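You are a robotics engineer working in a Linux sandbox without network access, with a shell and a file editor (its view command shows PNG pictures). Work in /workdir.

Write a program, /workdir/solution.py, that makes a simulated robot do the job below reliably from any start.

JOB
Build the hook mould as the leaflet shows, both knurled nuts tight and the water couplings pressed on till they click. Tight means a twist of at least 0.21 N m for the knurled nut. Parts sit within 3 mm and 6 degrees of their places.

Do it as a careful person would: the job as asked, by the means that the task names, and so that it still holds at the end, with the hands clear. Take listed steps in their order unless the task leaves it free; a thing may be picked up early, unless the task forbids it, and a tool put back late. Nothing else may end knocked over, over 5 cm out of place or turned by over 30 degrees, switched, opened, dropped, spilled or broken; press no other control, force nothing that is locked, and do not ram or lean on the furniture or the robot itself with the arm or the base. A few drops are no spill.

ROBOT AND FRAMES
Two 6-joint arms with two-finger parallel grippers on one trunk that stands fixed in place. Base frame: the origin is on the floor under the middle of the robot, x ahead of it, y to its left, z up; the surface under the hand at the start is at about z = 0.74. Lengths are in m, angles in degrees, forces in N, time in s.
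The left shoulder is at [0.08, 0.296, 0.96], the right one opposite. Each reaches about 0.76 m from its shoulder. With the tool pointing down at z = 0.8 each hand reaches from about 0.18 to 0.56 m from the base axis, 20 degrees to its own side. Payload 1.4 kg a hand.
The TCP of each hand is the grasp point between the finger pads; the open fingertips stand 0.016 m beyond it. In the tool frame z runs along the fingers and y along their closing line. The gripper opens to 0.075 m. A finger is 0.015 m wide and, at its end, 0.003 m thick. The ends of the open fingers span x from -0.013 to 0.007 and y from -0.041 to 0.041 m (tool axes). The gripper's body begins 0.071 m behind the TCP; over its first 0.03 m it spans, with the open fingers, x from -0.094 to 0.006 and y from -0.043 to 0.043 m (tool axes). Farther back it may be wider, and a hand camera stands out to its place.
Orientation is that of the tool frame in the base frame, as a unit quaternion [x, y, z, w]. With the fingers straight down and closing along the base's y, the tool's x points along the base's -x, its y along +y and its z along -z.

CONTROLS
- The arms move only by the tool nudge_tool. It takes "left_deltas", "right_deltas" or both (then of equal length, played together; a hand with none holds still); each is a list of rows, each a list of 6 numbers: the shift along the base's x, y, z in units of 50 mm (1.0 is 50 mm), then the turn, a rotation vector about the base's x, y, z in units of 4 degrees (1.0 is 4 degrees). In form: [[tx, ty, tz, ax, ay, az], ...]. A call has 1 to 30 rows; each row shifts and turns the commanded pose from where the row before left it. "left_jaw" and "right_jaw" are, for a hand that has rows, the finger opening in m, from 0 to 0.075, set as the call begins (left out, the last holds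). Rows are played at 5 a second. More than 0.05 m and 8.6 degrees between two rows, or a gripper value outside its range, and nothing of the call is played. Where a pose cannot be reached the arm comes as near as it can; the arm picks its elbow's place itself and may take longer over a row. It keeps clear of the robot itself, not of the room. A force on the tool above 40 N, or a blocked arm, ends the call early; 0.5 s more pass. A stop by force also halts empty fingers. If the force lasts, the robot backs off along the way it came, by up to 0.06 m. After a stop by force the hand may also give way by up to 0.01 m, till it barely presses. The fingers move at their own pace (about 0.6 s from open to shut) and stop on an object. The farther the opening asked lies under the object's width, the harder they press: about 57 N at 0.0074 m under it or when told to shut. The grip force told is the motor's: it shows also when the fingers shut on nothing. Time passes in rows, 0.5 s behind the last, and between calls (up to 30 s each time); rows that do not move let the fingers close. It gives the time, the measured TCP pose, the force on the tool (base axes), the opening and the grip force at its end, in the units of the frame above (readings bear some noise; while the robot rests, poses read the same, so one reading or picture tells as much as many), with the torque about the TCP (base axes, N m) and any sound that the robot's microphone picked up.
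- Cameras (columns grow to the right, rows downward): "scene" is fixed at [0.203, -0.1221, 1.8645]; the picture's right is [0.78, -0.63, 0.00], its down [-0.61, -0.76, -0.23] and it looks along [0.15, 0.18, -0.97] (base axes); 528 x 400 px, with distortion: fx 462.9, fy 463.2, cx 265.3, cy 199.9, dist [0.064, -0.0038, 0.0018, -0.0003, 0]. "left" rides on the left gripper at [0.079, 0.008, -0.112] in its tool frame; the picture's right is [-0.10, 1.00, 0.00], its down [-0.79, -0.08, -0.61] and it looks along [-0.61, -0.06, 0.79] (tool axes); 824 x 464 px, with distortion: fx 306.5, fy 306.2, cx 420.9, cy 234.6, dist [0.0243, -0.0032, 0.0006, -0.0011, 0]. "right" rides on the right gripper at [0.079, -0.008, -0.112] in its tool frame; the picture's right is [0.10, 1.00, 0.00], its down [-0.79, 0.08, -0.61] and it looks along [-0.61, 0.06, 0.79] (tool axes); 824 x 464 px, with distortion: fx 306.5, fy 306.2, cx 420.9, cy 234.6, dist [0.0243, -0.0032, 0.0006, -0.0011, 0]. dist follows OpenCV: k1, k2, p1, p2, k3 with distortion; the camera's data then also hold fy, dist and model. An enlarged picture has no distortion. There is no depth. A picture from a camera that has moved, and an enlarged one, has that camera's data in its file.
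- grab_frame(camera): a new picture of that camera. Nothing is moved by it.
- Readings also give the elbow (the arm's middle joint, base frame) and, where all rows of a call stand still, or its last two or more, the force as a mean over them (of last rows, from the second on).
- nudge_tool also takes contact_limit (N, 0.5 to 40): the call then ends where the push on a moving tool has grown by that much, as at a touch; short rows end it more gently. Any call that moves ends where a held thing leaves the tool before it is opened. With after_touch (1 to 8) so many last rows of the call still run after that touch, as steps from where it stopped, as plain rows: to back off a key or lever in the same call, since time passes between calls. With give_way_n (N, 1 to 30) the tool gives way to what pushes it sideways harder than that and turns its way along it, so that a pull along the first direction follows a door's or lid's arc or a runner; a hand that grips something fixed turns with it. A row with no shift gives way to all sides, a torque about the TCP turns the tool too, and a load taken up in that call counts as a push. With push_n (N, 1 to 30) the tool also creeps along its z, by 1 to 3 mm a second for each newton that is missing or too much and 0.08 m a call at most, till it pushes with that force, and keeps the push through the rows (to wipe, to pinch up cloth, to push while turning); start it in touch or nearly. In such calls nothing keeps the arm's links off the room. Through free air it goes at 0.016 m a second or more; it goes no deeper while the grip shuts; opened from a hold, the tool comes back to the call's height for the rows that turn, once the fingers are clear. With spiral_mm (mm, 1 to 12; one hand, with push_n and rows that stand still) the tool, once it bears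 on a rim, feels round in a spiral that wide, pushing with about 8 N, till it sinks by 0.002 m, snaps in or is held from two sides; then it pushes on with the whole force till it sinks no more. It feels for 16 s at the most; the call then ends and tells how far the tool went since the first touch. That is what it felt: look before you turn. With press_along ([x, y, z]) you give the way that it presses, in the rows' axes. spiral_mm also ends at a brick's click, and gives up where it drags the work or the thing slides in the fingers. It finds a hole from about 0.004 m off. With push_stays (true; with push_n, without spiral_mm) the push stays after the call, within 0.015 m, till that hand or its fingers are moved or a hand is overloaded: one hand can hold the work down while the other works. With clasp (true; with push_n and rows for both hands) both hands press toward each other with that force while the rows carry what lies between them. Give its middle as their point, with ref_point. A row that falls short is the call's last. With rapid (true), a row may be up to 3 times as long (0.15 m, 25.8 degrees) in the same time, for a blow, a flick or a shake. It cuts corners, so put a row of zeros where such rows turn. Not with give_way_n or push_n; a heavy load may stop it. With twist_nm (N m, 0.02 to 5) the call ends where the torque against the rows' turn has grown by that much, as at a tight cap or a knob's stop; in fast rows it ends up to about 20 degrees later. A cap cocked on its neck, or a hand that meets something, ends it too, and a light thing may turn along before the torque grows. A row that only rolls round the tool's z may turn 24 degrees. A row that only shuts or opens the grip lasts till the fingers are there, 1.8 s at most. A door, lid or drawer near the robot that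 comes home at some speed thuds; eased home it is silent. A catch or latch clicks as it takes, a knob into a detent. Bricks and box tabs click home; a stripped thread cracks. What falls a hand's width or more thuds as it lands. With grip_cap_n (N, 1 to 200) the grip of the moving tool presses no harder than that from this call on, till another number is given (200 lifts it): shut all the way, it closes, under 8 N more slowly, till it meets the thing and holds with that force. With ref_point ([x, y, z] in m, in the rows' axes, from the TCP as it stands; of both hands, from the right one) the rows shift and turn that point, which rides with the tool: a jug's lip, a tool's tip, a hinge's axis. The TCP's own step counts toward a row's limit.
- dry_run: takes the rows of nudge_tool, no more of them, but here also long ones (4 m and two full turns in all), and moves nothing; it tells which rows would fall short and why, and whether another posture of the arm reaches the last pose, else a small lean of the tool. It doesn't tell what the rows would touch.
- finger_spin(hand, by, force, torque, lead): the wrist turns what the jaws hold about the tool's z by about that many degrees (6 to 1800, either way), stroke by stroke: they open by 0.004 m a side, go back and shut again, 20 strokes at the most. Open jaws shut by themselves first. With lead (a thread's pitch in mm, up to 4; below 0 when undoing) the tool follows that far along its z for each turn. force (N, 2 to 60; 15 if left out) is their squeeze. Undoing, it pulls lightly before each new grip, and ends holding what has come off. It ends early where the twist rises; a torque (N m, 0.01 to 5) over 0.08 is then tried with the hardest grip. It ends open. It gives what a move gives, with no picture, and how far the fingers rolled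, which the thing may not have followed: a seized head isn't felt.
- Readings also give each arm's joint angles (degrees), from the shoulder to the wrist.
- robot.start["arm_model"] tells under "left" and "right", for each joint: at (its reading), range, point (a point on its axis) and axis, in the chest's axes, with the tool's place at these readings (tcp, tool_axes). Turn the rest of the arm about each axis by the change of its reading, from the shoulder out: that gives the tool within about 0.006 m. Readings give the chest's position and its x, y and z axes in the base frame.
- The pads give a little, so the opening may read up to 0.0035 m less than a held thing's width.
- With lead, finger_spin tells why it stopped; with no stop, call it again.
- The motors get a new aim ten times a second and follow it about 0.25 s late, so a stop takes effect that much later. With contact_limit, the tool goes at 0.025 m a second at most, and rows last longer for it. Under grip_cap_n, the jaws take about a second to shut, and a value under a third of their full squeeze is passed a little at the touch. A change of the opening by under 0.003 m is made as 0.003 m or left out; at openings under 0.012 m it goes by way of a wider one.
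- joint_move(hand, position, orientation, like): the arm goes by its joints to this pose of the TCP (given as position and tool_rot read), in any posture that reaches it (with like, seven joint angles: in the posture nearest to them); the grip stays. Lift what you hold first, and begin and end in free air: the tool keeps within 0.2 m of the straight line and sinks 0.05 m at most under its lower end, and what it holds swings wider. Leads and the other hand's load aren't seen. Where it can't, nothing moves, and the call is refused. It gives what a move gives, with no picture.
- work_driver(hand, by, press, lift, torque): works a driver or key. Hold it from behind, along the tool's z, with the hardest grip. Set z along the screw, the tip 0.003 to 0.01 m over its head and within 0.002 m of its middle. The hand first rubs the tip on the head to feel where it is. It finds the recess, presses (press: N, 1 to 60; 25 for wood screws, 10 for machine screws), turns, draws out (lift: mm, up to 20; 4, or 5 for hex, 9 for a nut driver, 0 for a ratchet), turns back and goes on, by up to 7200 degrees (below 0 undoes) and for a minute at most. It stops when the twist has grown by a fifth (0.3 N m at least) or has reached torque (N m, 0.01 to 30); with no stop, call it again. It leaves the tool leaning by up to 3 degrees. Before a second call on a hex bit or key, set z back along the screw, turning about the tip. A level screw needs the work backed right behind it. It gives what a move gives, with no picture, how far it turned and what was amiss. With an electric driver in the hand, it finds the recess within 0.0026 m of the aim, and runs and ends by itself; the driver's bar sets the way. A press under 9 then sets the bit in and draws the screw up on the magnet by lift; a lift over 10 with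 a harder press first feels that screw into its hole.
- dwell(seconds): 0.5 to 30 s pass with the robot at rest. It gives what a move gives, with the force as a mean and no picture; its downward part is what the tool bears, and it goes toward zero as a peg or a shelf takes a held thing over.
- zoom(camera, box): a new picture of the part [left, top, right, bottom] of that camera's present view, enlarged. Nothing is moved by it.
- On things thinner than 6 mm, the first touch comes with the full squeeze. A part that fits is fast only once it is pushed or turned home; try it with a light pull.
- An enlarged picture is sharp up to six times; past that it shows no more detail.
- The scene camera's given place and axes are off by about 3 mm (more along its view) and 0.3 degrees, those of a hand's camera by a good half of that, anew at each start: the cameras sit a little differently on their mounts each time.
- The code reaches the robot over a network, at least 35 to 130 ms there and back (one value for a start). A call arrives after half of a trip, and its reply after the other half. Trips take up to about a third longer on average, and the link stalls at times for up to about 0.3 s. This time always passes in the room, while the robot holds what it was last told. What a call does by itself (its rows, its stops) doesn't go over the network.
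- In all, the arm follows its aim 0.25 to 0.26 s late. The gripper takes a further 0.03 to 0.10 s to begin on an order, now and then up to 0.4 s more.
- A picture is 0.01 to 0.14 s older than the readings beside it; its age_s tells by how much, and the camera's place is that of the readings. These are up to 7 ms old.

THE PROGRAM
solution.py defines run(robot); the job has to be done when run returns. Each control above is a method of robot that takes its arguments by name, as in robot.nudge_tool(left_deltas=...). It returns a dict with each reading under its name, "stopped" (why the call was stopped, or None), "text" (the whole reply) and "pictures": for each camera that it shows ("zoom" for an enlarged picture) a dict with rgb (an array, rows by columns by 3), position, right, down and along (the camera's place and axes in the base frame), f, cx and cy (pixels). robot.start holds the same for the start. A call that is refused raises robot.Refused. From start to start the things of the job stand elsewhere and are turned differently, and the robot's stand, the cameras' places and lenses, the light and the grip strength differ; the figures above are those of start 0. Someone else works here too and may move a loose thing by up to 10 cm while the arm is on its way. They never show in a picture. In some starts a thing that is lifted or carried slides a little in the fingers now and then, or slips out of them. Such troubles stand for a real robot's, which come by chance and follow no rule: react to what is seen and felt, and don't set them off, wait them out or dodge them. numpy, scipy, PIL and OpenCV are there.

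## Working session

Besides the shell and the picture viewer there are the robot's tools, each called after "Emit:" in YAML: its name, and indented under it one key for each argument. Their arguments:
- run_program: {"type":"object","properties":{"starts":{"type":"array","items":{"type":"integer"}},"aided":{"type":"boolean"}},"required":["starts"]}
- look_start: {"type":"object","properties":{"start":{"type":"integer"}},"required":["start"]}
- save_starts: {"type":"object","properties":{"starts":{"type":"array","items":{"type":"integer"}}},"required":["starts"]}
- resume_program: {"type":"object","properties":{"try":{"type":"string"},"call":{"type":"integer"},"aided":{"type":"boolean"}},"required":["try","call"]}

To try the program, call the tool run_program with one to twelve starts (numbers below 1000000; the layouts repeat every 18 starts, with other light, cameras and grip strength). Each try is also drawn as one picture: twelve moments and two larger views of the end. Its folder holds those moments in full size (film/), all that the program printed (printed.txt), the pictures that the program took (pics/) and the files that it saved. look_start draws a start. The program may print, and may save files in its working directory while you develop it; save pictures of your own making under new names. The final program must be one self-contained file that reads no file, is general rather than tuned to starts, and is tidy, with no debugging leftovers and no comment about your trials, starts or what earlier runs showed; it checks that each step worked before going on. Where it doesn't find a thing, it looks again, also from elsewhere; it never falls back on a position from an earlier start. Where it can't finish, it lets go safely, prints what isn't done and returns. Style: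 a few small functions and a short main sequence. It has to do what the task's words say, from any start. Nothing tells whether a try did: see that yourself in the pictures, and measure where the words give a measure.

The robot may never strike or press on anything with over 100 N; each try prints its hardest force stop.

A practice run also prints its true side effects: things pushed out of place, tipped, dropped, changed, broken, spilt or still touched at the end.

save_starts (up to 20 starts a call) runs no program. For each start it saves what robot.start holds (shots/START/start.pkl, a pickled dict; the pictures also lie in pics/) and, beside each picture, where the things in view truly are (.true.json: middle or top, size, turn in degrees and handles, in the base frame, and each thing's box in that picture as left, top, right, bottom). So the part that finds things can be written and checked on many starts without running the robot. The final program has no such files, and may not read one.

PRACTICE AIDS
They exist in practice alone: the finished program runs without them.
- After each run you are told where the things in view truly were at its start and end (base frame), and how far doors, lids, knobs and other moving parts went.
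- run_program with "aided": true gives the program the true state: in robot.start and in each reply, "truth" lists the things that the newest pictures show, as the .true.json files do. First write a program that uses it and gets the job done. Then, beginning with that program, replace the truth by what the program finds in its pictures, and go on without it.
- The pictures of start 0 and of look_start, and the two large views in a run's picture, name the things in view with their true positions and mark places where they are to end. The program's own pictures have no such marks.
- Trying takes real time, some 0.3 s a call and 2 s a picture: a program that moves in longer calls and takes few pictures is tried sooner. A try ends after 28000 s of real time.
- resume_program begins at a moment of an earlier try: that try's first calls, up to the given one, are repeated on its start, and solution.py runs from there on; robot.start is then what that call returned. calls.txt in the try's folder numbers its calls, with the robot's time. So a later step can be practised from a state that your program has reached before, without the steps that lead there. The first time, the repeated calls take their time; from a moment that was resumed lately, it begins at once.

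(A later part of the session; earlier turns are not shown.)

```bash
cd /workdir && cat src/a_geometry.py src/b_parts.py src/c_arm.py
```

```text
import functools

import cv2
import numpy as np
from scipy.spatial import ConvexHull
from scipy.spatial.transform import Rotation

cv2.setNumThreads(1)

# ---------------------------------------------------------------- geometry

TABLE = 740.0
BARE, GREY, BRASS, RED, BLUE, UNSEEN = range(6)
RANDOM = np.random.default_rng(0)


def turn(axis, degrees):
    """Rotation matrix about a coordinate axis (0, 1, 2)."""
    c, s = np.cos(np.radians(degrees)), np.sin(np.radians(degrees))
    i, j = (axis + 1) % 3, (axis + 2) % 3
    R = np.zeros(c.shape + (3, 3))
    R[..., axis, axis], R[..., i, i], R[..., i, j], R[..., j, i], R[..., j, j] = 1, c, -s, s, c
    return R


def pose(p=(0, 0, 0), R=np.eye(3)):
    T = np.zeros(R.shape[:-2] + (4, 4))
    T[..., :3, :3], T[..., :3, 3], T[..., 3, 3] = R, p, 1
    return T


def flat(x, y, z, yaw=0.0):
    return pose((x, y, z), turn(2, yaw))


def inv(T):
    return pose(-T[:3, :3].T @ T[:3, 3], T[:3, :3].T)


def apply(T, points):
    """Points moved by one pose, or by each of many."""
    return np.asarray(points, float) @ T[..., :3, :3].swapaxes(-1, -2) + (T[:, None, :3, 3] if T.ndim > 2 else T[:3, 3])


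def from_twist(v):
    """Pose from a shift and a rotation vector in degrees."""
    return pose(v[:3], cv2.Rodrigues(np.radians(np.asarray(v[3:], float)))[0])


def to_twist(T):
    return np.r_[T[:3, 3], Rotation.from_matrix(T[:3, :3]).as_rotvec(degrees=True)]


def raised(T, height):
    return pose((0, 0, height)) @ T


def heading(T):
    return np.degrees(np.arctan2(T[1, 0], T[0, 0]))


def lean(T):
    return np.degrees(np.arccos(np.clip(T[2, 2], -1, 1)))


def norm(v):
    return np.sqrt(np.einsum("...i,...i", v, v))


def from_twists(twists):
    return pose(twists[:, :3], Rotation.from_rotvec(twists[:, 3:], degrees=True).as_matrix())


def some(count, limit):
    """Indices of at most `limit` items, evenly spread."""
    return np.linspace(0, count - 1, min(count, limit)).astype(int)


class Shape:
    """Convex solids (for hiding and collisions) and the edges that a camera can see."""

    FACES = 18

    def __init__(self, tint=GREY):
        self.tint, self.corners, self.rods, self.planes = tint, [], [], np.zeros((0, self.FACES, 4))
        self.points, self.steps, self.skin = np.zeros((3, 0, 3))
        self.tints = np.zeros(0, int)

    def solid(self, corners, tint=None):
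        hull = ConvexHull(corners)
        self.planes = np.r_[self.planes, [np.resize(np.unique(hull.equations.round(5), axis=0), (self.FACES, 4))]]
        weights = RANDOM.dirichlet((0.6, 0.6, 0.6), int(hull.area / 8 / len(hull.simplices)) + 5)
        skin = np.vstack([hull.points, *(weights @ hull.points[hull.simplices])])
        skin = skin[np.unique(np.floor(skin / max(3, hull.area ** 0.5 / 30)), axis=0, return_index=True)[1]]
        self.skin, self.tints = np.r_[self.skin, skin], np.r_[self.tints, [tint or self.tint] * len(skin)]
        self.corners.append(hull.points)
        self.colours = tuple(set(self.tints) - {UNSEEN})
        self.centres = np.array([(c.min(0) + c.max(0)) / 2 for c in self.corners])
        self.radii = np.array([norm(c - m).max() for c, m in zip(self.corners, self.centres)])
        self.low, self.high = np.vstack(self.corners).min(0), np.vstack(self.corners).max(0)
        return self

    def line(self, *path):
        for a, b in zip(np.array(path[:-1], float), np.array(path[1:], float)):
            n = int(np.ceil(norm(b - a) / (2.5 if norm(b - a) < 60 else 5)))
            self.points = np.r_[self.points, a + (np.arange(n)[:, None] + 0.5) / n * (b - a)]
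            self.steps = np.r_[self.steps, np.tile((b - a) / n, (n, 1))]
        return self

    def outline(self, corners, z):
        return self.line(*[(x, y, z) for x, y in corners + corners[:1]])

    def circle(self, x, y, r, z):
        a = np.linspace(0, 2 * np.pi, int(8 + 2 * r), endpoint=False)
        self.points = np.r_[self.points, np.c_[x + r * np.cos(a), y + r * np.sin(a), 0 * a + z]]
        self.steps = np.r_[self.steps, np.c_[-np.sin(a), np.cos(a), 0 * a] * r * a[1]]
        return self

    def block(self, x0, x1, y0, y1, z0, z1):
        return self.solid([(x, y, z) for x in (x0, x1) for y in (y0, y1) for z in (z0, z1)])

    def frame(self, length, width, z0, z1):
        corners = rectangle(0, length, width)
        for x, y in corners:
            self.line((x, y, z0), (x, y, z1))
        return self.outline(corners, z0).outline(corners, z1)

    def box(self, length, width, height, bevel=0.0):
        x, y = length / 2 - bevel, width / 2 - bevel
        return self.block(-x, x, -y, y, bevel, height - bevel).frame(2 * x, 2 * y, bevel, height - bevel)

    def rod(self, x, y, r, z0, z1, rims=(), tint=None):
        a = np.arange(16) * np.pi / 8
        self.solid([(x + r * c, y + r * s, z) for c, s in zip(np.cos(a), np.sin(a)) for z in (z0, z1)], tint)
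        self.rods += [(x, y, r, z) for z in np.arange(z0 + 1.25, z1, 2.5)]
        for z in rims:
            self.circle(x, y, r, z)
        return self

    def edges(self, eye):
        """Edge points and their steps along the edge, with the outlines of rods as seen from eye."""
        if not self.rods:
            return self.points, self.steps
        x, y, r, z = np.array(self.rods * 2).T
        side = np.repeat([1, -1], len(self.rods))
        away = np.maximum(np.hypot(eye[0] - x, eye[1] - y), r)
        a = np.arctan2(eye[1] - y, eye[0] - x) + side * np.arccos(r / away)
        outline = np.c_[x + r * np.cos(a), y + r * np.sin(a), z]
        return np.r_[self.points, outline], np.r_[self.steps, np.tile((0, 0, 2.5), (len(z), 1))]


def rectangle(x, length, width):
    return [(x + i * length / 2, j * width / 2) for i, j in ((-1, -1), (1, -1), (1, 1), (-1, 1))]


class Body:
    """Something with a pose that pictures can improve."""

    def __init__(self, kind, T, stance=np.eye(4), shape=None, perched=False):
        self.kind, self.pose, self.stance, self.shape = kind, T, stance, shape or SHAPES[kind]
        self.sigma, self.share, self.perched = 3.0, None, perched

    def footing(self):
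        """The frame under a body that rests in its stance: level on the table, unless it is perched on something."""
        T = self.pose @ inv(self.stance)
        return T if self.perched else flat(*T[:2, 3], TABLE, heading(T))

    def drop(self, eye):
        """Shift the body along the line of sight till it rests on its footing."""
        ray, height = self.pose[:3, 3] - eye, (self.pose @ inv(self.stance) - self.footing())[2, 3]
        self.pose = pose(-ray * height * ray[2] / (ray[2] ** 2 + 0.05 * ray @ ray)) @ self.pose
        self.pose = self.footing() @ self.stance


# ---------------------------------------------------------------- the parts (origin: middle of the underside)

POST, GUIDE, NIPPLE = 106, 49, 58
POCKETS = (-69, -29, 29, 69)
PINS = ((-63, 8.5), (-23, 8.5), (23, -8.5), (63, -8.5))
HOOK = [(-13.3, 16.9), (-3.4, 20.7), (6, 17), (7.7, 6.7), (2.5, 3.6), (0.4, 6.4), (3.5, 8.6), (2.4, 13.9), (-3.5, 16.3),
        (-9.8, 13.8), (-9.9, -3.9), (13, -9.5), (14.9, -12.5), (14.6, -16.5), (12, -19.3), (-12.5, -21.3), (-15.3, -19.2)]


def make_shapes():
    base, ejector, cover = Shape().box(262, 80, 16), Shape(RED).box(176, 50, 10), Shape().box(242, 56, 12)
    pocket = Shape().block(-121, 121, -28, 28, 0, 10).frame(242, 56, 0, 16)
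    spacer = Shape().box(30, 56, 30).circle(0, 0, 6.6, 30)
    runner = Shape().box(14, 48, 16, 0.45)
    for k in (-1, 1):
        base.rod(k * POST, 0, 6, 16, 83, [16]).rod(k * POST, 0, 5.2, 83, 96.5).circle(k * POST, 0, 4, 98)
        base.rod(k * GUIDE, 0, 4, 16, 40, [16]).circle(k * GUIDE, 0, 2.2, 44).rod(k * POST, k * 19, 2.5, 16, 22)
        spacer.circle(0, k * 19, 3.1, 30)
        ejector.circle(k * GUIDE, 0, 4.5, 10)
        pocket.block(-121, 121, k * 24.5, k * 28, 10, 16).circle(k * POST, 0, 6.6, 16)
        for x0, x1 in ((7.5, 10.5), (47.5, 50.5), (87.5, 121)):
            pocket.block(k * x0, k * x1, -28, 28, 10, 16)
        runner.line((-7, 2 * k, 16), (7, 2 * k, 16))
        cover.circle(k * POST, 0, 6.6, 12).rod(k * NIPPLE, 0, 3.6, 12, 20, [12], BRASS).circle(k * NIPPLE, 0, 2, 22)
    for x, y in PINS:
        ejector.rod(x, y, 2, 10, 53, tint=UNSEEN)
        pocket.circle(x, y, 2.6, 10)
    for x in (0, *POCKETS):
        pocket.outline(rectangle(x, 37 if x else 15, 49), 16).outline(rectangle(x, 37 if x else 15, 49), 10)
    insert = Shape(BRASS).box(36, 48, 16, 0.35).circle(-6.1, -8.4, 2.55, 16).outline(HOOK, 16.1)
    return {
        "base": base, "pocket plate": pocket, "cover plate": cover.circle(0, 0, 6.6, 12), "ejector plate": ejector,
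        "spacer": spacer, "insert": insert.outline([(-9.3, -12.5), (9.4, -13.1), (9.4, -15.6), (-9.3, -15.3)], 16.1),
        "wooden block": Shape(BRASS).box(40, 40, 20).circle(0, 0, 7, 20),
        "ring": Shape().rod(0, 0, 23, 0, 10, [0, 10]).circle(0, 0, 11.7, 10),
        "runner bar": runner,
        "coupling": Shape(BLUE).rod(0, 0, 9, 0, 16.2, [0, 16.2]).circle(0, 0, 4.2, 0)
        .rod(0, 0, 8.5, 16.2, 17.4, tint=BRASS).rod(0, 0, 4.1, 20, 33.7, tint=BRASS).circle(0, 0, 3.6, 33.7),
        "nut": Shape(BRASS).rod(0, 0, 14.9, 3.5, 14, [3.5, 14]).rod(0, 0, 10, 0, 3.5).circle(0, 0, 5.2, 14),
        "bush": Shape().rod(0, 0, 11, 11.5, 28, [11.5, 28]).rod(0, 0, 5.8, 0, 11.5, [0.3]).circle(0, 0, 9.3, 29.7),
        "spring": Shape(BLUE).rod(0, 0, 7.8, 1.2, 18.8, [1.2, 18.8]).circle(0, 0, 5.5, 18.8),
    }


@functools.lru_cache(maxsize=None)
def hand_shape(gap):
    """The gripper with its camera and wrist, in the tool frame."""
    hand = Shape().block(-94, 8, -45, 45, -105, -70).block(-85, 5, -38, 38, -210, -105).block(5, 94, -22, 22, -140, -116)
    sections = ((16, -5, 3), (-9, -31, 7.5), (-54, -90, 26))
    for k in (-1, 1):
        for piece in (sections[:2], sections[1:]):
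            hand.solid([(x, k * (gap / 2 + y), z) for z, back, width in piece for x in (back, 7) for y in (0, width)])
        hand.block(-94, 8, k * gap / 2, k * (gap / 2 + 28), -75, -54)
    return hand


def finger_outline(gap):
    """The fingers' outlines as their own camera sees them."""
    fingers = Shape().block(0, 1, 0, 1, -201, -200)
    for k in (-1, 1):
        for path in (((7.5, 2.15, 12.1), (7.5, 6.55, -12.9), (7.5, 18.6, -41.9)), ((7.5, -0.2, 13.2), (7.5, 1.8, 13.2)),
                     ((-10.8, 0, 10.1), (-25.4, 0, -10.9), (-38.6, 0, -31.9))):
            fingers.line(*[(x, k * (gap / 2 + y), z) for x, y, z in path])
    return fingers


SHAPES = make_shapes()
COUNTS = dict.fromkeys(SHAPES, 1) | {"spacer": 2, "spring": 2, "insert": 4, "nut": 2, "coupling": 2}
TURNS = dict.fromkeys(SHAPES, 180) | dict.fromkeys(("ring", "nut", "bush", "spring", "coupling"), 0) | {"insert": 360}
WAISTS = {"spacer": 15, "insert": 8, "runner bar": 8, "spring": 9.5, "nut": 8.7, "bush": 19.7, "ring": 5, "coupling": 11}
UPRIGHT = np.eye(4)


def stances(kind):
    """The ways in which a thing can rest on the table; the usual one comes first."""
    if kind not in WAISTS:
        return [UPRIGHT]
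    rolls = {"spacer": [(0, 90), (1, 90)], "spring": [(1, 90)], "coupling": [(1, 90)], "ring": [(1, 90)],
             "runner bar": [(1, 90), (1, 180), (0, 90)], "insert": [(1, 180), (1, 90), (1, -90), (0, 90), (0, -90)]}
    turned = [pose(R=turn(*roll)) @ pose((0, 0, -WAISTS[kind])) for roll in rolls.get(kind, [(1, 90), (1, 180)])]
    turned = [raised(T, -apply(T, np.vstack(SHAPES[kind].corners))[:, 2].min()) for T in turned]
    return turned + [UPRIGHT] if kind == "coupling" else [UPRIGHT] + turned


STANCES = {kind: stances(kind) for kind in SHAPES}
# ---------------------------------------------------------------- arms

LINKS = ((0, 0, 0), (20, 0, 0), (0, 0, 264), (0, 0, 252.2), (0, 0, 74), (0, 0, 0))
AXES = (2, 1, 1, 1, 0, 2)
BENT = np.array([0, 0, -13.76, 13.76, 0, 0])
LOW, HIGH = np.array([[-148, -88, 26, -88, -88, -118], [148, 118, 175, 88, 88, 118]])
STIFFNESS = np.radians([80, 80, 80, 8, 7, 7])
TCP, PAD = pose((44, 0, 166.3)), pose((1, 0, 10))
DOWN, LEANS = pose(R=turn(1, 180)), pose(R=turn(1, sorted(range(-45, 46), key=abs)))
HAND_POINTS = np.array([c for corners in hand_shape(60).corners for c in corners if c[2] < -50 or c[2] > 0])
MOUNTS = {"left": (79, 7.75, -112, -28.41, -31.36, 91.78), "right": (79, -7.75, -112, -30.56, -27.74, 81.13)}


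class Trouble(Exception):
    """A step did not go as planned."""


def chain(q, errors=None):
    """The frames from the shoulder to the TCP, each followed by a small error twist."""
    errors = [np.eye(4)] * 8 if errors is None else from_twists(errors)
    frames = [errors[0]]
    for link, axis, angle, error in zip(LINKS, AXES, (q + BENT).T, errors[1:]):
        frames.append(frames[-1] @ pose(link, turn(axis, angle)) @ error)
    return frames + [frames[-1] @ TCP @ errors[7]]


def solve(T):
    """Joint angles for TCP poses relative to the shoulder; out of reach gives a straight elbow."""
    R = T[..., :3, :3]
    x, y, z = np.moveaxis(T[..., :3, 3] - R @ TCP[:3, 3], -1, 0)
    swing = np.arctan2(y, x)
    c, s = np.cos(swing)[..., None], np.sin(swing)[..., None]
    out, side = c * R[..., 0, :] + s * R[..., 1, :], c * R[..., 1, :] - s * R[..., 0, :]
    pitch = np.arctan2(out[..., 2], R[..., 2, 2]) % (2 * np.pi)
    r, h = np.hypot(x, y) - 20 - 74 * np.sin(pitch), z - 74 * np.cos(pitch)
    bend = np.arccos(np.clip((r * r + h * h - 264 ** 2 - 252.2 ** 2) / (2 * 264 * 252.2), -1, 1))
    lift = np.arctan2(r, h) - np.arctan2(252.2 * np.sin(bend), 264 + 252.2 * np.cos(bend))
    wrist = pitch - lift - bend, -np.arcsin(side[..., 2].clip(-1, 1)), np.arctan2(side[..., 0], side[..., 1])
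    return np.degrees(np.stack((swing, lift, bend, *wrist), -1)) - BENT


def margin(q):
    """The degrees left to the nearest joint limit; those of a nearly straight elbow count less."""
    return np.minimum(np.minimum(q - LOW, HIGH - q).min(-1), (q[..., 2] - LOW[2]) * (q[..., 2] + 10) / 100)


def leverage(q, point):
    """The joint torques (N m) for each unit of force at a point of the tool, and of torque (base axes)."""
    frames = chain(q)
    point = apply(frames[-1], point)
    return np.array([np.r_[np.cross(F[:3, i], point - F[:3, 3]) / 1000, F[:3, i]] for F, i in zip(frames[1:], AXES)])


class Kinematics:
    """Where the hand truly is for given joint readings; a Kalman filter learns the arm's errors."""

    def __init__(self, side):
        self.shoulder = pose((60, 300 * side, 960))
        sizes = np.tile([1.5, 1.5, 1.5, 0.1, 0.1, 0.1], (9, 1))
        sizes[0, :2], sizes[7], sizes[8] = 20, (1.5, 1.5, 1.5, 0.5, 0.7, 0.5), 0.7
        self.offsets = [6 * (j + 1) + 3 + axis for j, axis in enumerate(AXES)]
        sizes.flat[self.offsets] = 2.5
        self.errors, self.doubt, self.last = np.zeros(54), np.diag(sizes.ravel() ** 2), np.zeros(6)

    @staticmethod
    def loads(q):
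        """How much the hand's weight bends each joint."""
        return -3.3 * leverage(q, (-44, 0, -116))[:, 2]

    def frames(self, q):
        return [self.shoulder @ F for F in chain(q + self.errors[48:] * self.loads(q), self.errors[:48].reshape(8, 6))]

    def tool(self, q):
        return self.frames(q)[-1]

    def ends(self):
        """The errors at the shoulder and at the tool."""
        return self.shoulder @ from_twist(self.errors[:6]), from_twist(self.errors[42:48])

    def roughly(self, T):
        """Joint readings for one or many tool poses, good to a degree."""
        stand, tool = self.ends()
        return solve(inv(stand) @ T @ inv(tool)) - self.errors[self.offsets]

    def joints(self, T):
        """Joint readings for a tool pose. Where that is out of reach, the tool leans about its fingertips."""
        (stand, tool), q = self.ends(), self.roughly(T).clip(LOW, HIGH)
        for _ in range(3):
            pivot = pose(apply(T, PAD[:3, 3]), turn(2, q[0]))
            rest = inv(self.tool(q)) @ stand @ chain(q + self.errors[self.offsets])[-1] @ tool
            options = self.roughly(pivot @ LEANS @ (inv(pivot) @ T @ rest))
            q = options[np.abs(options - options.clip(LOW, HIGH))[:, 1:4].max(1).argmin()].clip(LOW, HIGH)
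        return q

    def room(self, q, points=HAND_POINTS):
        """How far points of the hand keep from the robot's own stand and shoulder."""
        points = apply(self.shoulder @ chain(q)[-1], points)
        stand = np.max((points * (1, 0, 1) + np.abs(points) * (0, 1, 0)) - (168, 455, 894), -1)
        return np.minimum(stand, norm(points[..., :2] - self.shoulder[:2, 3]) - 96).min(-1)

    def blind(self, q):
        """May the stand hide from the camera what lies before the fingers?"""
        return self.room(q, np.linspace((79, 0, -112), (20, 0, 10), 6)) < 15

    def slope(self, q):
        frames = self.frames(q)
        H = np.hstack([carry_twist(inv(F) @ frames[-1]) for F in frames])
        return np.c_[H, H[:, self.offsets] * self.loads(q)]

    def loosen(self, degrees):
        self.doubt[self.offsets, self.offsets] += np.square(degrees)

    def expect(self, q):
        """The covariance of the tool's pose; play in the gears adds to it whenever the joints have moved."""
        motion, self.last = np.abs(q - self.last), q
        self.loosen(np.sqrt(np.minimum(motion, 0.06) ** 2 + 1e-4 * motion + 1e-4))
        H = self.slope(q)
        return H @ self.doubt @ H.T

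    def learn(self, q, T, covariance):
        """Take in a tool pose and its covariance that were fitted with this filter's own as a prior."""
        H = self.slope(q)
        prior = H @ self.doubt @ H.T
        gain = self.doubt @ H.T @ np.linalg.inv(prior)
        for _ in range(3):
            self.errors += gain @ to_twist(inv(self.tool(q)) @ T)
        self.doubt -= gain @ (prior - covariance) @ gain.T


class Arm:
    def __init__(self, robot, name):
        self.robot, self.name, self.side = robot, name, 1 if name == "left" else -1
        self.model, self.mount = Kinematics(self.side), from_twist(MOUNTS[name])
        self.held, self.grip, self.heard = None, None, ""
        self.note(robot.start)
        self.aim, self.eye_at_rest = self.q, self.eye(robot.start["pictures"][name])
        self.find_mount(View(robot.start["pictures"][name], self))

    def find_mount(self, view):
        """Correct the camera's place on the hand by where it sees the fingers."""
        fingers = Body("fingers", view.hand.pose, shape=finger_outline(self.gap))
        fit([view], [fingers], [Hint(fingers, (2, 2, 2, 0.1, 0.1, 0.1), fingers.pose)], reaches=(8, 5, 3, 2))
        self.mount = inv(fingers.pose) @ view.camera

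    def feel(self, view):
        """Find by sight how the held part lies in the fingers; it may have slid."""
        body, hand, found = self.held, view.hand, []
        length = np.abs(apply(self.grip, np.vstack(body.shape.corners))[:, 0]).max()
        slide = np.array([1, 0.3, 1, 0.4, 1.5 * min(1, 60 / length), 0.4 + (self.gap < 25) * (body.shape.high[0] > 50)])
        for spread in (0.5, 4):
            body.pose = hand.pose @ self.grip
            if spread > 1:
                body.pose = align(view, [body], [hand], hand.pose @ PAD, np.diag(spread * slide) ** 2) @ body.pose
            hint = Hint(body, spread * slide, hand.pose @ self.grip, axes=inv(self.grip) @ PAD)
            share = fit([view], [body], [hint], [hand], (5, 3, 2)).share[body]
            found.append((share - len(found) * (0.04 + 0.012 * np.sum(hint.rows()[0] ** 2)), body.pose))
            if found[0][0] > self.fit_share - 0.06:
                break
        share, T = max(found, key=lambda f: f[0])
        if share > 0.4:
            NOTE("   feel", self.fit_share, [round(f[0], 2) for f in found], to_twist(inv(hand.pose @ PAD) @ T @ inv(self.grip) @ PAD))  #D
            self.grip, self.fit_share = inv(hand.pose) @ T, max(share, self.fit_share - 0.02)
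        body.pose = hand.pose @ self.grip

    def note(self, reply):
        R = Rotation.from_quat(reply[self.name + "_tool_rot"]).as_matrix()
        self.q = solve(inv(self.model.shoulder) @ pose(np.multiply(reply[self.name + "_position"], 1000), R))
        self.gap, self.reply = 1000 * reply[self.name + "_finger_gap"], reply
        self.heard += str(reply.get("heard") or "")

    @property
    def pose(self):
        return self.model.tool(self.q)

    def hand(self):
        return Body("hand", self.pose, shape=hand_shape(round(self.gap)))

    def look(self):
        """A picture, taken once the arm has stopped swinging."""
        for _ in range(5):
            picture = self.robot.grab_frame(camera=self.name)["pictures"][self.name]
            if norm(self.eye(picture) - self.eye_at_rest) < 2.2:
                break
            NOTE("   swinging", self.eye(picture) - self.eye_at_rest)  #D
            self.play([], rest=1)
        return View(picture, self)

    def eye(self, picture):
        """How far the camera was, when it took the picture, from where the last readings put it."""
        return np.multiply(picture["position"], 1000) - apply(self.model.shoulder @ chain(self.q)[-1], MOUNTS[self.name][:3])

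    def play(self, path, step=40, jaw=None, rest=0, **options):
        """Move the aim through joint waypoints, in rows of at most `step` mm."""
        poses, path = [chain(self.aim)[-1]], [q.clip(LOW, HIGH) for q in path]
        for a, b in zip([self.aim, *path], path):
            n = int(np.ceil(max(np.abs(b - a) @ (9, 9, 8, 4.5, 3.5, 1) / step / 3, 1)))
            while True:
                leg = list(chain(np.linspace(a, b, n + 1))[-1])
                size = max(max(norm(r[:3]) * 50 / step, norm(r[3:]) * 4 / min(8.4, step / 3)) for r in rows_between(leg))
                if size <= 1:
                    break
                n = max(n + 1, int(n * size))
            poses += leg[1:]
        rows = rows_between(poses + poses[-1:] * rest)
        if jaw is not None:
            options[self.name + "_jaw"] = float(np.clip(jaw, 0, 75)) / 1000
        short = False
        for i in range(0, len(rows), 30):
            try:
                self.note(self.robot.nudge_tool(**{self.name + "_deltas": rows[i:i + 30]}, **options))
                stopped, short = self.reply["stopped"], short or "short by" in self.reply["text"]
            except self.robot.Refused as refusal:
                stopped = str(refusal)
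            if stopped:
                self.aim = self.q
                raise Trouble(stopped)
        self.aim = self.q if short else [self.aim, *path][-1]
        CALL(self)  #D

    def jaw(self, gap, force=200):
        self.play([], jaw=gap, rest=4, grip_cap_n=force)


def rows_between(poses):
    return [[*(b[:3, 3] - a[:3, 3]) / 50, *to_twist(b @ inv(a))[3:] / 4] for a, b in zip(poses, poses[1:])]
```

```bash
cd /workdir && cat src/d_fit.py src/e_find.py
```

```text
# ---------------------------------------------------------------- fitting shapes to pictures

class View:
    """A picture from an arm's camera, with the hand as a body whose pose can be fitted."""

    def __init__(self, picture, arm):
        self.arm, self.q, self.hand, self.rgb = arm, arm.q, arm.hand(), picture["rgb"]
        self.f = np.array([picture["f"], picture.get("fy", picture["f"])])
        self.centre = np.array([picture["cx"], picture["cy"]])
        self.dist = picture.get("dist", np.zeros(5))
        self.size = np.array(self.rgb.shape[1::-1])
        smooth = cv2.GaussianBlur(self.rgb.astype(np.float32), (0, 0), 0.7)
        self.gx, self.gy = (cv2.Sobel(smooth, -1, i, 1 - i, scale=1 / 8) for i in (1, 0))
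        self.tints = tints_of(smooth)

    @property
    def camera(self):
        return self.hand.pose @ self.arm.mount

    def project(self, points):
        p = apply(inv(self.camera), points)
        x, y = (np.where(p[..., 2] > 20, p[..., i] / np.maximum(p[..., 2], 20), 2.0).clip(-2, 2) for i in (0, 1))
        k1, k2, p1, p2, _ = self.dist
        r2 = x * x + y * y
        s = 1 + r2 * (k1 + k2 * r2) + 2 * (p1 * y + p2 * x)
        return np.stack((x * s + p2 * r2, y * s + p1 * r2), -1) * self.f + self.centre

    def inside(self, uv, border=3):
        return np.all((uv > border) & (uv < self.size - 1 - border), axis=-1)

    def directions(self, blur):
        """The picture's edge directions, as vectors of twice their angle."""
        xx, yy, xy = (np.einsum("ijk,ijk->ij", a, b) for a, b in ((self.gx,) * 2, (self.gy,) * 2, (self.gx, self.gy)))
        return cv2.GaussianBlur(np.dstack((yy - xx, -2 * xy)) / (xx + yy + 80)[..., None], (0, 0), blur)


def tints_of(rgb):
    """Sort the pixels into the blue of the bare table and the colours of the parts."""
    r, g, b = np.moveaxis(rgb / (rgb.sum(2, keepdims=True) + 20), 2, 0)
    blueness = b - r
    table = np.median(blueness[blueness > min(0.06, np.percentile(blueness, 90))])
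    tests = r - g > 0.2, blueness < -0.08, (blueness < 0.4 * table) | (g > b), blueness > table + 0.1
    return np.select(tests, (RED, BRASS, GREY, BLUE), BARE).astype(np.uint8)


def sample(image, uv):
    return cv2.remap(image, uv.astype(np.float32), None, cv2.INTER_LINEAR)


class Solids:
    """All convex solids of some bodies, in the base frame."""

    def __init__(self, bodies):
        self.centres = np.vstack([apply(b.pose, b.shape.centres) for b in bodies])
        self.radii = np.concatenate([b.shape.radii for b in bodies])
        self.planes = np.vstack([b.shape.planes @ inv(b.pose) for b in bodies])

    def hide(self, eye, points):
        """Which points cannot be seen from eye?"""
        rays, centres = points - eye, self.centres - eye
        along = (rays / norm(rays)[:, None]) @ centres.T
        near = (np.sum(centres ** 2, 1) - along ** 2 < self.radii ** 2) & (along - self.radii < norm(rays)[:, None])
        i, j = np.nonzero(near)
        height = (self.planes @ np.r_[eye, 1] + 0.25)[j]
        rate = np.einsum("nkd,nd->nk", self.planes[j, :, :3], rays[i]) + 1e-9
        enter = np.where(rate < 0, -height / rate, 0).max(1, initial=0)
        leave = np.where(rate > 0, -height / rate, 1).min(1, initial=1)
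        return np.bincount(i[enter < leave], minlength=len(points)) > 0

    def distance(self, points, limit=30.0):
        """A lower bound of each point's distance from the solids (below zero: inside), up to limit."""
        i, j = np.nonzero(norm(points[:, None] - self.centres) < self.radii + limit)
        out = np.full(len(points), limit)
        np.minimum.at(out, i, (np.einsum("nkd,nd->nk", self.planes[j, :, :3], points[i]) + self.planes[j, :, 3]).max(1))
        return out


class Edges:
    """The edges of some bodies that a view should show, and what the picture has across them."""

    def __init__(self, view, bodies, solids):
        self.view, self.bodies = view, bodies
        eye = view.camera[:3, 3]
        local = [b.shape.edges(apply(inv(b.pose), eye)) for b in bodies]
        points = np.vstack([apply(b.pose, p) for b, (p, _) in zip(bodies, local)])
        steps = np.vstack([s @ b.pose[:3, :3].T for b, (_, s) in zip(bodies, local)])
        uv = view.project(points)
        keep = np.flatnonzero(view.inside(uv))
        keep = keep[~solids.hide(eye, points[keep])]
        self.owner = np.repeat(np.arange(len(bodies)), [len(p) for p, _ in local])[keep]
        self.local, self.uv = np.vstack([p for p, _ in local])[keep], uv[keep]
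        self.points, self.steps = points[keep], steps[keep]
        along = (view.project(points[keep] + 0.1 * steps[keep]) - self.uv) * 10
        self.weight = np.minimum(norm(along) / 5, 1)
        self.normal = along[:, ::-1] * (1, -1) / (norm(along)[:, None] + 1e-9)

    def search(self, reach):
        """Keep the strongest steps of colour within reach (pixels) of each edge point."""
        offsets = np.arange(-reach - 1, reach + 2.0)
        uv = self.uv[:, None] + self.normal[:, None] * offsets[:, None]
        gx, gy = sample(self.view.gx, uv), sample(self.view.gy, uv)
        nx, ny = self.normal[:, 0, None, None], self.normal[:, 1, None, None]
        across, along = norm(gx * nx + gy * ny), norm(gx * ny - gy * nx)
        a, b, c = across[:, :-2], across[:, 1:-1], across[:, 2:]
        peak = (b > a) & (b >= c) & (b > 1.6 * along[:, 1:-1]) & self.view.inside(uv[:, 1:-1], 1)
        strength = peak * b * b / (b * b + 30) * np.minimum(0.4 + b / 50, 1.3)
        place = offsets[1:-1] + 0.5 * (a - c) / np.minimum(a - 2 * b + c, -1e-6) * peak
        best = np.argsort(-strength, axis=1)[:, :4]
        self.strength, self.place = (np.take_along_axis(v, best, 1) for v in (strength, place))
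        return self

    def match(self, spread):
        """The points in the base frame, how far each is from its picture edge, and how sure that is."""
        poses = np.array([b.pose for b in self.bodies])[self.owner]
        points = np.einsum("nij,nj->ni", poses[:, :3, :3], self.local) + poses[:, :3, 3]
        gaps = self.place - np.sum((self.view.project(points) - self.uv) * self.normal, 1)[:, None]
        w = self.strength * np.exp(-0.5 * (gaps / spread) ** 2)
        return points, np.sum(w * gaps, 1) / (w.sum(1) + 1e-9), w.sum(1) / (w.sum(1) + 0.15)

    def slope(self, points):
        """Pixels across the edge for each mm that a point moves."""
        R = self.view.camera[:3, :3]
        p = apply(inv(self.view.camera), points)
        depth = np.maximum(p[:, 2:], 20)
        g = np.c_[self.normal, -np.sum(self.normal * p[:, :2], 1, keepdims=True) / depth]
        return g * self.view.f[0] / depth @ R.T


def twist_slope(T, points, slope):
    """Turn slopes per mm of point motion into slopes per twist of the frame T."""
    return np.c_[slope @ T[:3, :3], np.radians(np.cross(points - T[:3, 3], slope) @ T[:3, :3])]


class Hint:
    """Expect a body at pose T (relative to an anchor, if given), with sigmas or a covariance in `axes`."""

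    def __init__(self, body, doubt, T, anchor=None, axes=np.eye(4)):
        self.body, self.pose, self.anchor, self.axes = body, T, anchor, axes
        self.weight = np.linalg.inv(np.linalg.cholesky(doubt) if np.ndim(doubt) == 2 else np.diag(doubt))

    def rows(self):
        expected = (self.anchor.pose @ self.pose if self.anchor else self.pose) @ self.axes
        slopes = {self.body: self.weight @ carry_twist(self.axes)}
        if self.anchor:
            slopes[self.anchor] = -self.weight @ carry_twist(self.pose @ self.axes)
        return -self.weight @ to_twist(inv(expected) @ self.body.pose @ self.axes), slopes


def carry_twist(T):
    """The matrix that gives, for a twist of a frame, the twist of the frame T that is fixed in it."""
    R = T[:3, :3].T
    return np.block([[R, R @ np.radians(np.cross(np.eye(3), T[:3, 3])).T], [np.zeros((3, 3)), R]])


def fit(views, bodies, hints, others=(), reaches=(8, 4, 2)):
    """Move the hinted bodies and cameras until the bodies' edges lie on the pictures' edges.

    `others` only hide things. Returns, for each body, the share of its visible edge points that
    have a picture edge on them and the number of those points, and for each hinted one its covariance.
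    """
    free = {b: slice(6 * i, 6 * i + 6) for i, b in enumerate(dict.fromkeys(h.body for h in hints))}
    information = np.eye(6 * len(free))
    for reach in reaches:
        solids = Solids([*bodies, *others])
        found = [e.search(reach) for e in (Edges(v, bodies, solids) for v in views) if len(e.uv)]
        for spread in np.geomspace(0.6 * reach, max(0.25 * reach, 0.7), 4) if free else ():
            rows = [edge_rows(e, spread, free) for e in found] + [hint_rows(h, free) for h in hints]
            J, r = np.vstack([j for j, _ in rows]), np.concatenate([r for _, r in rows])
            information = J.T @ J
            step = np.linalg.solve(information, J.T @ r)
            for body, columns in free.items():
                body.pose = body.pose @ from_twist(step[columns])
    hit, seen = np.zeros((2, len(bodies)))
    for e in found:
        hit += np.bincount(e.owner, e.weight * e.match(0.8)[2], len(bodies))
        seen += np.bincount(e.owner, e.weight, len(bodies))
    covariance = np.linalg.inv(information)
    return Fit(dict(zip(bodies, hit / (seen + 1e-6))), dict(zip(bodies, seen)),
               {b: covariance[c, c] for b, c in free.items()})


class Fit:
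    def __init__(self, share, seen, covariance):
        self.share, self.seen, self.covariance = share, seen, covariance
        self.overall = sum(share[b] * seen[b] for b in share) / (sum(seen.values()) + 12)


def edge_rows(edges, spread, free):
    points, gaps, sure = edges.match(spread)
    slope, J = edges.slope(points), np.zeros((len(gaps), 6 * len(free)))
    if edges.view.hand in free:
        J[:, free[edges.view.hand]] = -twist_slope(edges.view.hand.pose, points, slope)
    for i, body in enumerate(edges.bodies):
        if body in free:
            own = edges.owner == i
            J[own, free[body]] += twist_slope(body.pose, points[own], slope[own])
    w = np.sqrt(edges.weight * sure) / (1.3 * spread)
    return J * w[:, None], gaps * w


def hint_rows(hint, free):
    r, slopes = hint.rows()
    J = np.zeros((6, 6 * len(free)))
    for body, slope in slopes.items():
        if body in free:
            J[:, free[body]] = slope
    return J, r


# ---------------------------------------------------------------- finding things

GRID = np.stack(np.meshgrid(np.arange(140, 820, 5), np.arange(-640, 640, 5), TABLE), -1)[:, :, 0]


def cells(points):
    """The columns and rows of GRID at which points lie."""
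    return (points[..., :2] - GRID[0, 0, :2]) / 5


def heights(points):
    """For each cell of GRID, how high above the table the points reach there."""
    found = np.zeros(GRID.shape[:2], np.float32)
    column, row = cells(points).round().clip(0, np.array(found.shape[::-1]) - 1).astype(int).T
    np.maximum.at(found, (row, column), np.maximum(points[:, 2] - TABLE, 0.1))
    return found


def freedom(body, sigma):
    """How far a body may be off, in the axes of its footing, if its place is known to sigma."""
    spin = 30 * sigma / body.shape.high[0] ** 0.9
    return np.array([sigma, sigma, 0.15, 0.15, 0.15, spin]) + body.perched * np.array([0, 0, sigma, sigma, min(spin, sigma), 0])


def resting(body, sigma, eye=None):
    """Expect a body to rest within sigma of where it is; its size says little on its distance from eye."""
    doubt = np.diag(freedom(body, sigma)) ** 2
    if eye is not None and not body.perched:
        ray = apply(inv(body.footing()), eye) * 0.15 / body.shape.high[1]
        doubt[:3, :3] += np.outer(ray, ray)
    return Hint(body, doubt, body.footing() @ body.stance, axes=inv(body.stance))


def agreement(view, directions, poses, points, steps):
    """How well some edges lie on the picture's edges, for each of many poses."""
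    uv = view.project(apply(poses, points))
    x, y = np.moveaxis(view.project(apply(poses, points + 0.2 * steps)) - uv, -1, 0)
    found = sample(directions, uv)
    return np.mean((found[..., 0] * (x * x - y * y) + found[..., 1] * 2 * x * y) / (x * x + y * y + 0.01), 1)


def align(view, bodies, others, frame, covariance):
    """The shift of some bodies, within a wide doubt in the frame's axes, that best lays them on the picture."""
    edges = Edges(view, bodies, Solids([*bodies, *others]))
    pick, twists = some(len(edges.uv), 300), np.zeros((30, 6))
    points, steps = apply(inv(frame), edges.points[pick]), edges.steps[pick] @ frame[:3, :3]
    for blur, scale in ((6, 1.3), (4, 0.6), (3, 0.3), (2, 0.15), (1.2, 0.07)) if len(pick) else ():
        twists = np.repeat(twists, 30, 0) + scale * RANDOM.multivariate_normal(np.zeros(6), covariance, 900)
        score = agreement(view, view.directions(blur), frame @ from_twists(twists), points, steps)
        twists = twists[np.argsort(-score)[:30]]
    return frame @ from_twist(twists[0]) @ inv(frame)


def unexplained(view, bodies):
    """The picture's tints, without its border and what known bodies account for."""
    tints = view.tints.copy()
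    tints[[0, -1]] = tints[:, [0, -1]] = UNSEEN
    for own in {b.shape.colours for b in bodies}:
        covered = np.zeros_like(tints)
        for points in [apply(b.pose, corners) for b in bodies if b.shape.colours == own for corners in b.shape.corners]:
            if apply(inv(view.camera), points)[:, 2].min() > 20:
                outline = cv2.convexHull(view.project(points).round().astype(np.int32))
                cv2.polylines(cv2.fillConvexPoly(covered, outline, 1), [outline], True, 1, 3)
        tints[(covered > 0) & np.isin(tints, (BARE, GREY, *own))] = UNSEEN
    return tints


def tints_at(view, tints, points):
    u, v = np.moveaxis(view.project(points).round().clip(0, view.size - 1).astype(int), -1, 0)
    return tints[v, u]


def open_table(view):
    """Which cells of GRID are not part of something big that is no table, like the floor or the leaflet."""
    foreign = np.uint8(tints_at(view, view.tints, GRID) != BARE)
    return cv2.dilate(cv2.erode(foreign, np.ones((21, 21))), np.ones((23, 23))) == 0


def likeness(view, tints, shape, stance, poses, count):
    """For each footing: the share of the shape that shows its tints, and of its surroundings that is table."""
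    skin = apply(stance, shape.skin)
    mirrors = (shape.tints == GREY) & (skin[:, 2] < np.percentile(skin[:, 2], 65) - 0.1)
    pick = np.flatnonzero((shape.tints != UNSEEN) & ~mirrors)
    pick = pick[some(len(pick), count)]
    middle, half = (skin.max(0) + skin.min(0)) / 2, np.ptp(skin, axis=0) / 2
    inner = middle + (skin[pick] - middle) * np.maximum(1 - 2 / half, 0.7)
    a = np.linspace(0, 2 * np.pi, count // 2, endpoint=False)
    around = (middle + (half + 9) * (1.3 * np.c_[np.cos(a), np.sin(a), 0 * a]).clip(-1, 1)) * (1, 1, 0)
    on, off = (tints_at(view, tints, apply(poses, p)) for p in (inner, around))
    alike = 0.5 * (on == shape.tints[pick]) + 0.5 * np.isin(on, shape.tints[pick]) + 0.4 * (on == UNSEEN)
    return np.mean(alike, 1), np.mean((off == BARE) + 0.5 * (off == UNSEEN), 1)


def footings(places):
    """Poses from rows of a position and three angles."""
    return pose(places[:, :3], Rotation.from_euler("xyz", places[:, 3:], degrees=True).as_matrix())


def perch(places, skin, relief):
    """Those places on the table where a skin meets the relief, lifted and tipped till it rests there."""
    under = skin[skin[:, 2] < np.ptp(skin[:, 2]) / 6]
    under = under[some(len(under), 80)]
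    lift = sample(relief, cells(apply(footings(places), under))) - under[:, 2]
    places, lift = places[lift.max(1) > 3], lift[lift.max(1) > 3]
    steps = np.array([(a, b) for a in (0, -1, 1) for b in (0, -1, 1)])
    for size in (0.27, 0.18, 0.09, 0.045, 0.02):
        step = size * steps[np.argmin([(lift - under[:, :2] @ s).max(1) for s in size * steps], 0)]
        lift -= step @ under[:, :2].T
        places[:, 3:5] += np.degrees(step[:, ::-1]) * (1, -1)
    places[:, 2] += lift.max(1)
    return places


def candidates(view, tints, kind, stance, around=None, relief=None):
    """The few places on the table, or on a relief, where a thing of this kind would best explain the picture."""
    shape, above, perched = SHAPES[kind], 1e3 * stance[2, :3], relief is not None
    near = norm(GRID - view.camera[:3, 3]) < 1.9 * (view.camera[2, 3] - TABLE)
    if around is not None:
        near = norm(GRID[..., :2] - around[:2]) < 25
    skin = apply(stance, shape.skin)
    tops = GRID + np.multiply.outer(np.percentile(skin[:, 2], 65) + (relief if perched else 0), (0, 0, 1))
    alike = np.isin(tints_at(view, tints, tops), shape.colours)
    seeds = GRID[near & (cv2.dilate(np.uint8(alike), np.ones((5, 5))) > 0 if perched else alike & open_table(view))]
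    period = TURNS[kind] if lean(stance) < 1 else 360
    places = np.repeat(np.c_[seeds, 0 * seeds][some(len(seeds), 1000)], 12 if period else 1, 0)
    places[:, 5] = RANDOM.uniform(0, period, len(places))
    if perched and len(places):
        places = perch(places, skin, relief)
    points, steps = shape.edges(above)
    pick = np.flatnonzero(~Solids([Body(kind, np.eye(4))]).hide(above, points))
    pick = pick[some(len(pick), 80)]
    points, steps = apply(stance, points[pick]), steps[pick] @ stance[:3, :3].T
    wander = np.array([4, 4, 3 * perched, 3 * perched, 2 * perched, min(300 / shape.high[0], 15, period)])
    for blur, keep, scale in ((0, 60, 1), (2.5, 30, 0.5), (1.5, 12, 0.25), (1.0, 4, 0)):
        if not len(places):
            return []
        poses = footings(places)
        colour, bare = likeness(view, tints, shape, stance, poses, 48 if blur else 24)
        score = colour + 0.7 * bare + (blur and 1.5 * blur * agreement(view, view.directions(blur), poses, points, steps))
        best = distinct(places, np.where((colour > 0.4) & (bare > 0.3), score, -1), 3 * wander * max(scale, 0.5), keep)
        places = np.repeat(best, 25 if scale else 1, 0)
        places += scale * wander * RANDOM.normal(size=places.shape)
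    poses = footings(places)
    reversed_too = np.r_[poses, poses[:2 * (period == 360)] @ flat(0, 0, 0, 180)]
    return [Body(kind, T @ stance, stance, perched=perched) for T in reversed_too]


def beneath(view, kind, T):
    """The best guess for a part that went straight down from the pose T, as it does on a post or in a pocket."""
    poses = np.array([raised(T, -depth) for depth in np.arange(0, max(T[2, 3] - TABLE - 12, 1), 1.5)])
    body = Body(kind, poses[len(poses) // 2])
    edges = Edges(view, [body], Solids([body]))
    if lean(T) > 20 or len(edges.uv) < 20:
        return []
    score = agreement(view, view.directions(2), poses, edges.local, edges.steps @ T[:3, :3])
    return [Body(kind, poses[score.argmax()], UPRIGHT, perched=True)]


def distinct(places, score, apart, count):
    """The best places, no two of them alike."""
    chosen = []
    while len(chosen) < count and score.max() > 0:
        chosen.append(places[score.argmax()])
        score = np.where(np.all(np.abs(places - chosen[-1]) <= apart, 1), -1, score)
    return np.reshape(chosen, (-1, 6))


def barbed(view, tints, body):
    """Is there brass right next to a blue part? That tells a coupling from a spring."""
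    disc = np.array([(x, y, 0) for x in range(-20, 21) for y in range(-20, 21) if x * x + y * y < 400])
    found = tints_at(view, tints, apply(body.pose, (0, 0, 9)) + disc @ view.camera[:3, :3].T)
    return np.sum(found == BRASS) > 0.08 * np.sum(found == BLUE)


def evidence(view, bodies, others):
    """How far the picture bears out the edges that some bodies should show."""
    result = fit([view], bodies, [], others, (2,))
    return sum((result.share[b] - 0.45) * result.seen[b] for b in bodies)


def merit(view, tints, body, known, lenience=0.0):
    """Fit a guessed body to the picture. Gives how well it explains it, or 0 if that is not good enough."""
    result = fit([view], [body], [resting(body, 3)], known, reaches=(4, 2))
    body.share, seen = result.share[body], result.seen[body]
    (colour,), (bare,) = likeness(view, tints, body.shape, body.stance, body.footing()[None], 100)
    FOUND(view, body.kind, body.share, seen, colour, bare, body)  #D
    if body.shape.tint == BLUE:
        good = body.share > 0.42 - lenience / 2 and barbed(view, tints, body) == (body.kind == "coupling")
    else:
        good = body.share > (0.48 if body.kind == "bush" else 0.55) - lenience + 0.5 * max(0.7 - bare, 0) * (not body.perched)
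    good = good and seen > 0.08 * (1 + body.perched) * len(body.shape.points)
    if good and body.perched:
        near = [b for b in known if b.kind != "hand"]
        others = [b for b in known if b not in near]
        good = evidence(view, [body, *near], others) > evidence(view, near, others) + (0.12 - lenience) * seen
        colour = max(colour, 0.65 * (colour > 0.37 and body.shape.tint == GREY))
    return (body.share + colour - 0.9) * seen ** 0.5 * (1 - 0.08 * body.perched) if good and colour > 0.6 - lenience else 0


def find_base(view):
    """The base in a picture from an arm that is not yet calibrated: (merit, hand's pose seen from the base)."""
    start, prior, found = view.hand.pose, view.arm.model.expect(view.q), [(0, None)]
    for base in candidates(view, unexplained(view, [view.hand]), "base", np.eye(4)):
        swing = carry_twist(inv(base.pose) @ start) * (5, 5, 6, 2.5, 2.5, 1.5)
        view.hand.pose = inv(align(view, [base], [view.hand], start, swing @ swing.T)) @ start
        result = fit([view], [base], [Hint(view.hand, prior, start), resting(base, 20)], [view.hand], reaches=(5, 3, 2))
        found.append(((result.share[base] - 0.5) * result.seen[base], inv(base.pose) @ view.hand.pose))
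        view.hand.pose = start
    return max(found, key=lambda f: f[0])
```

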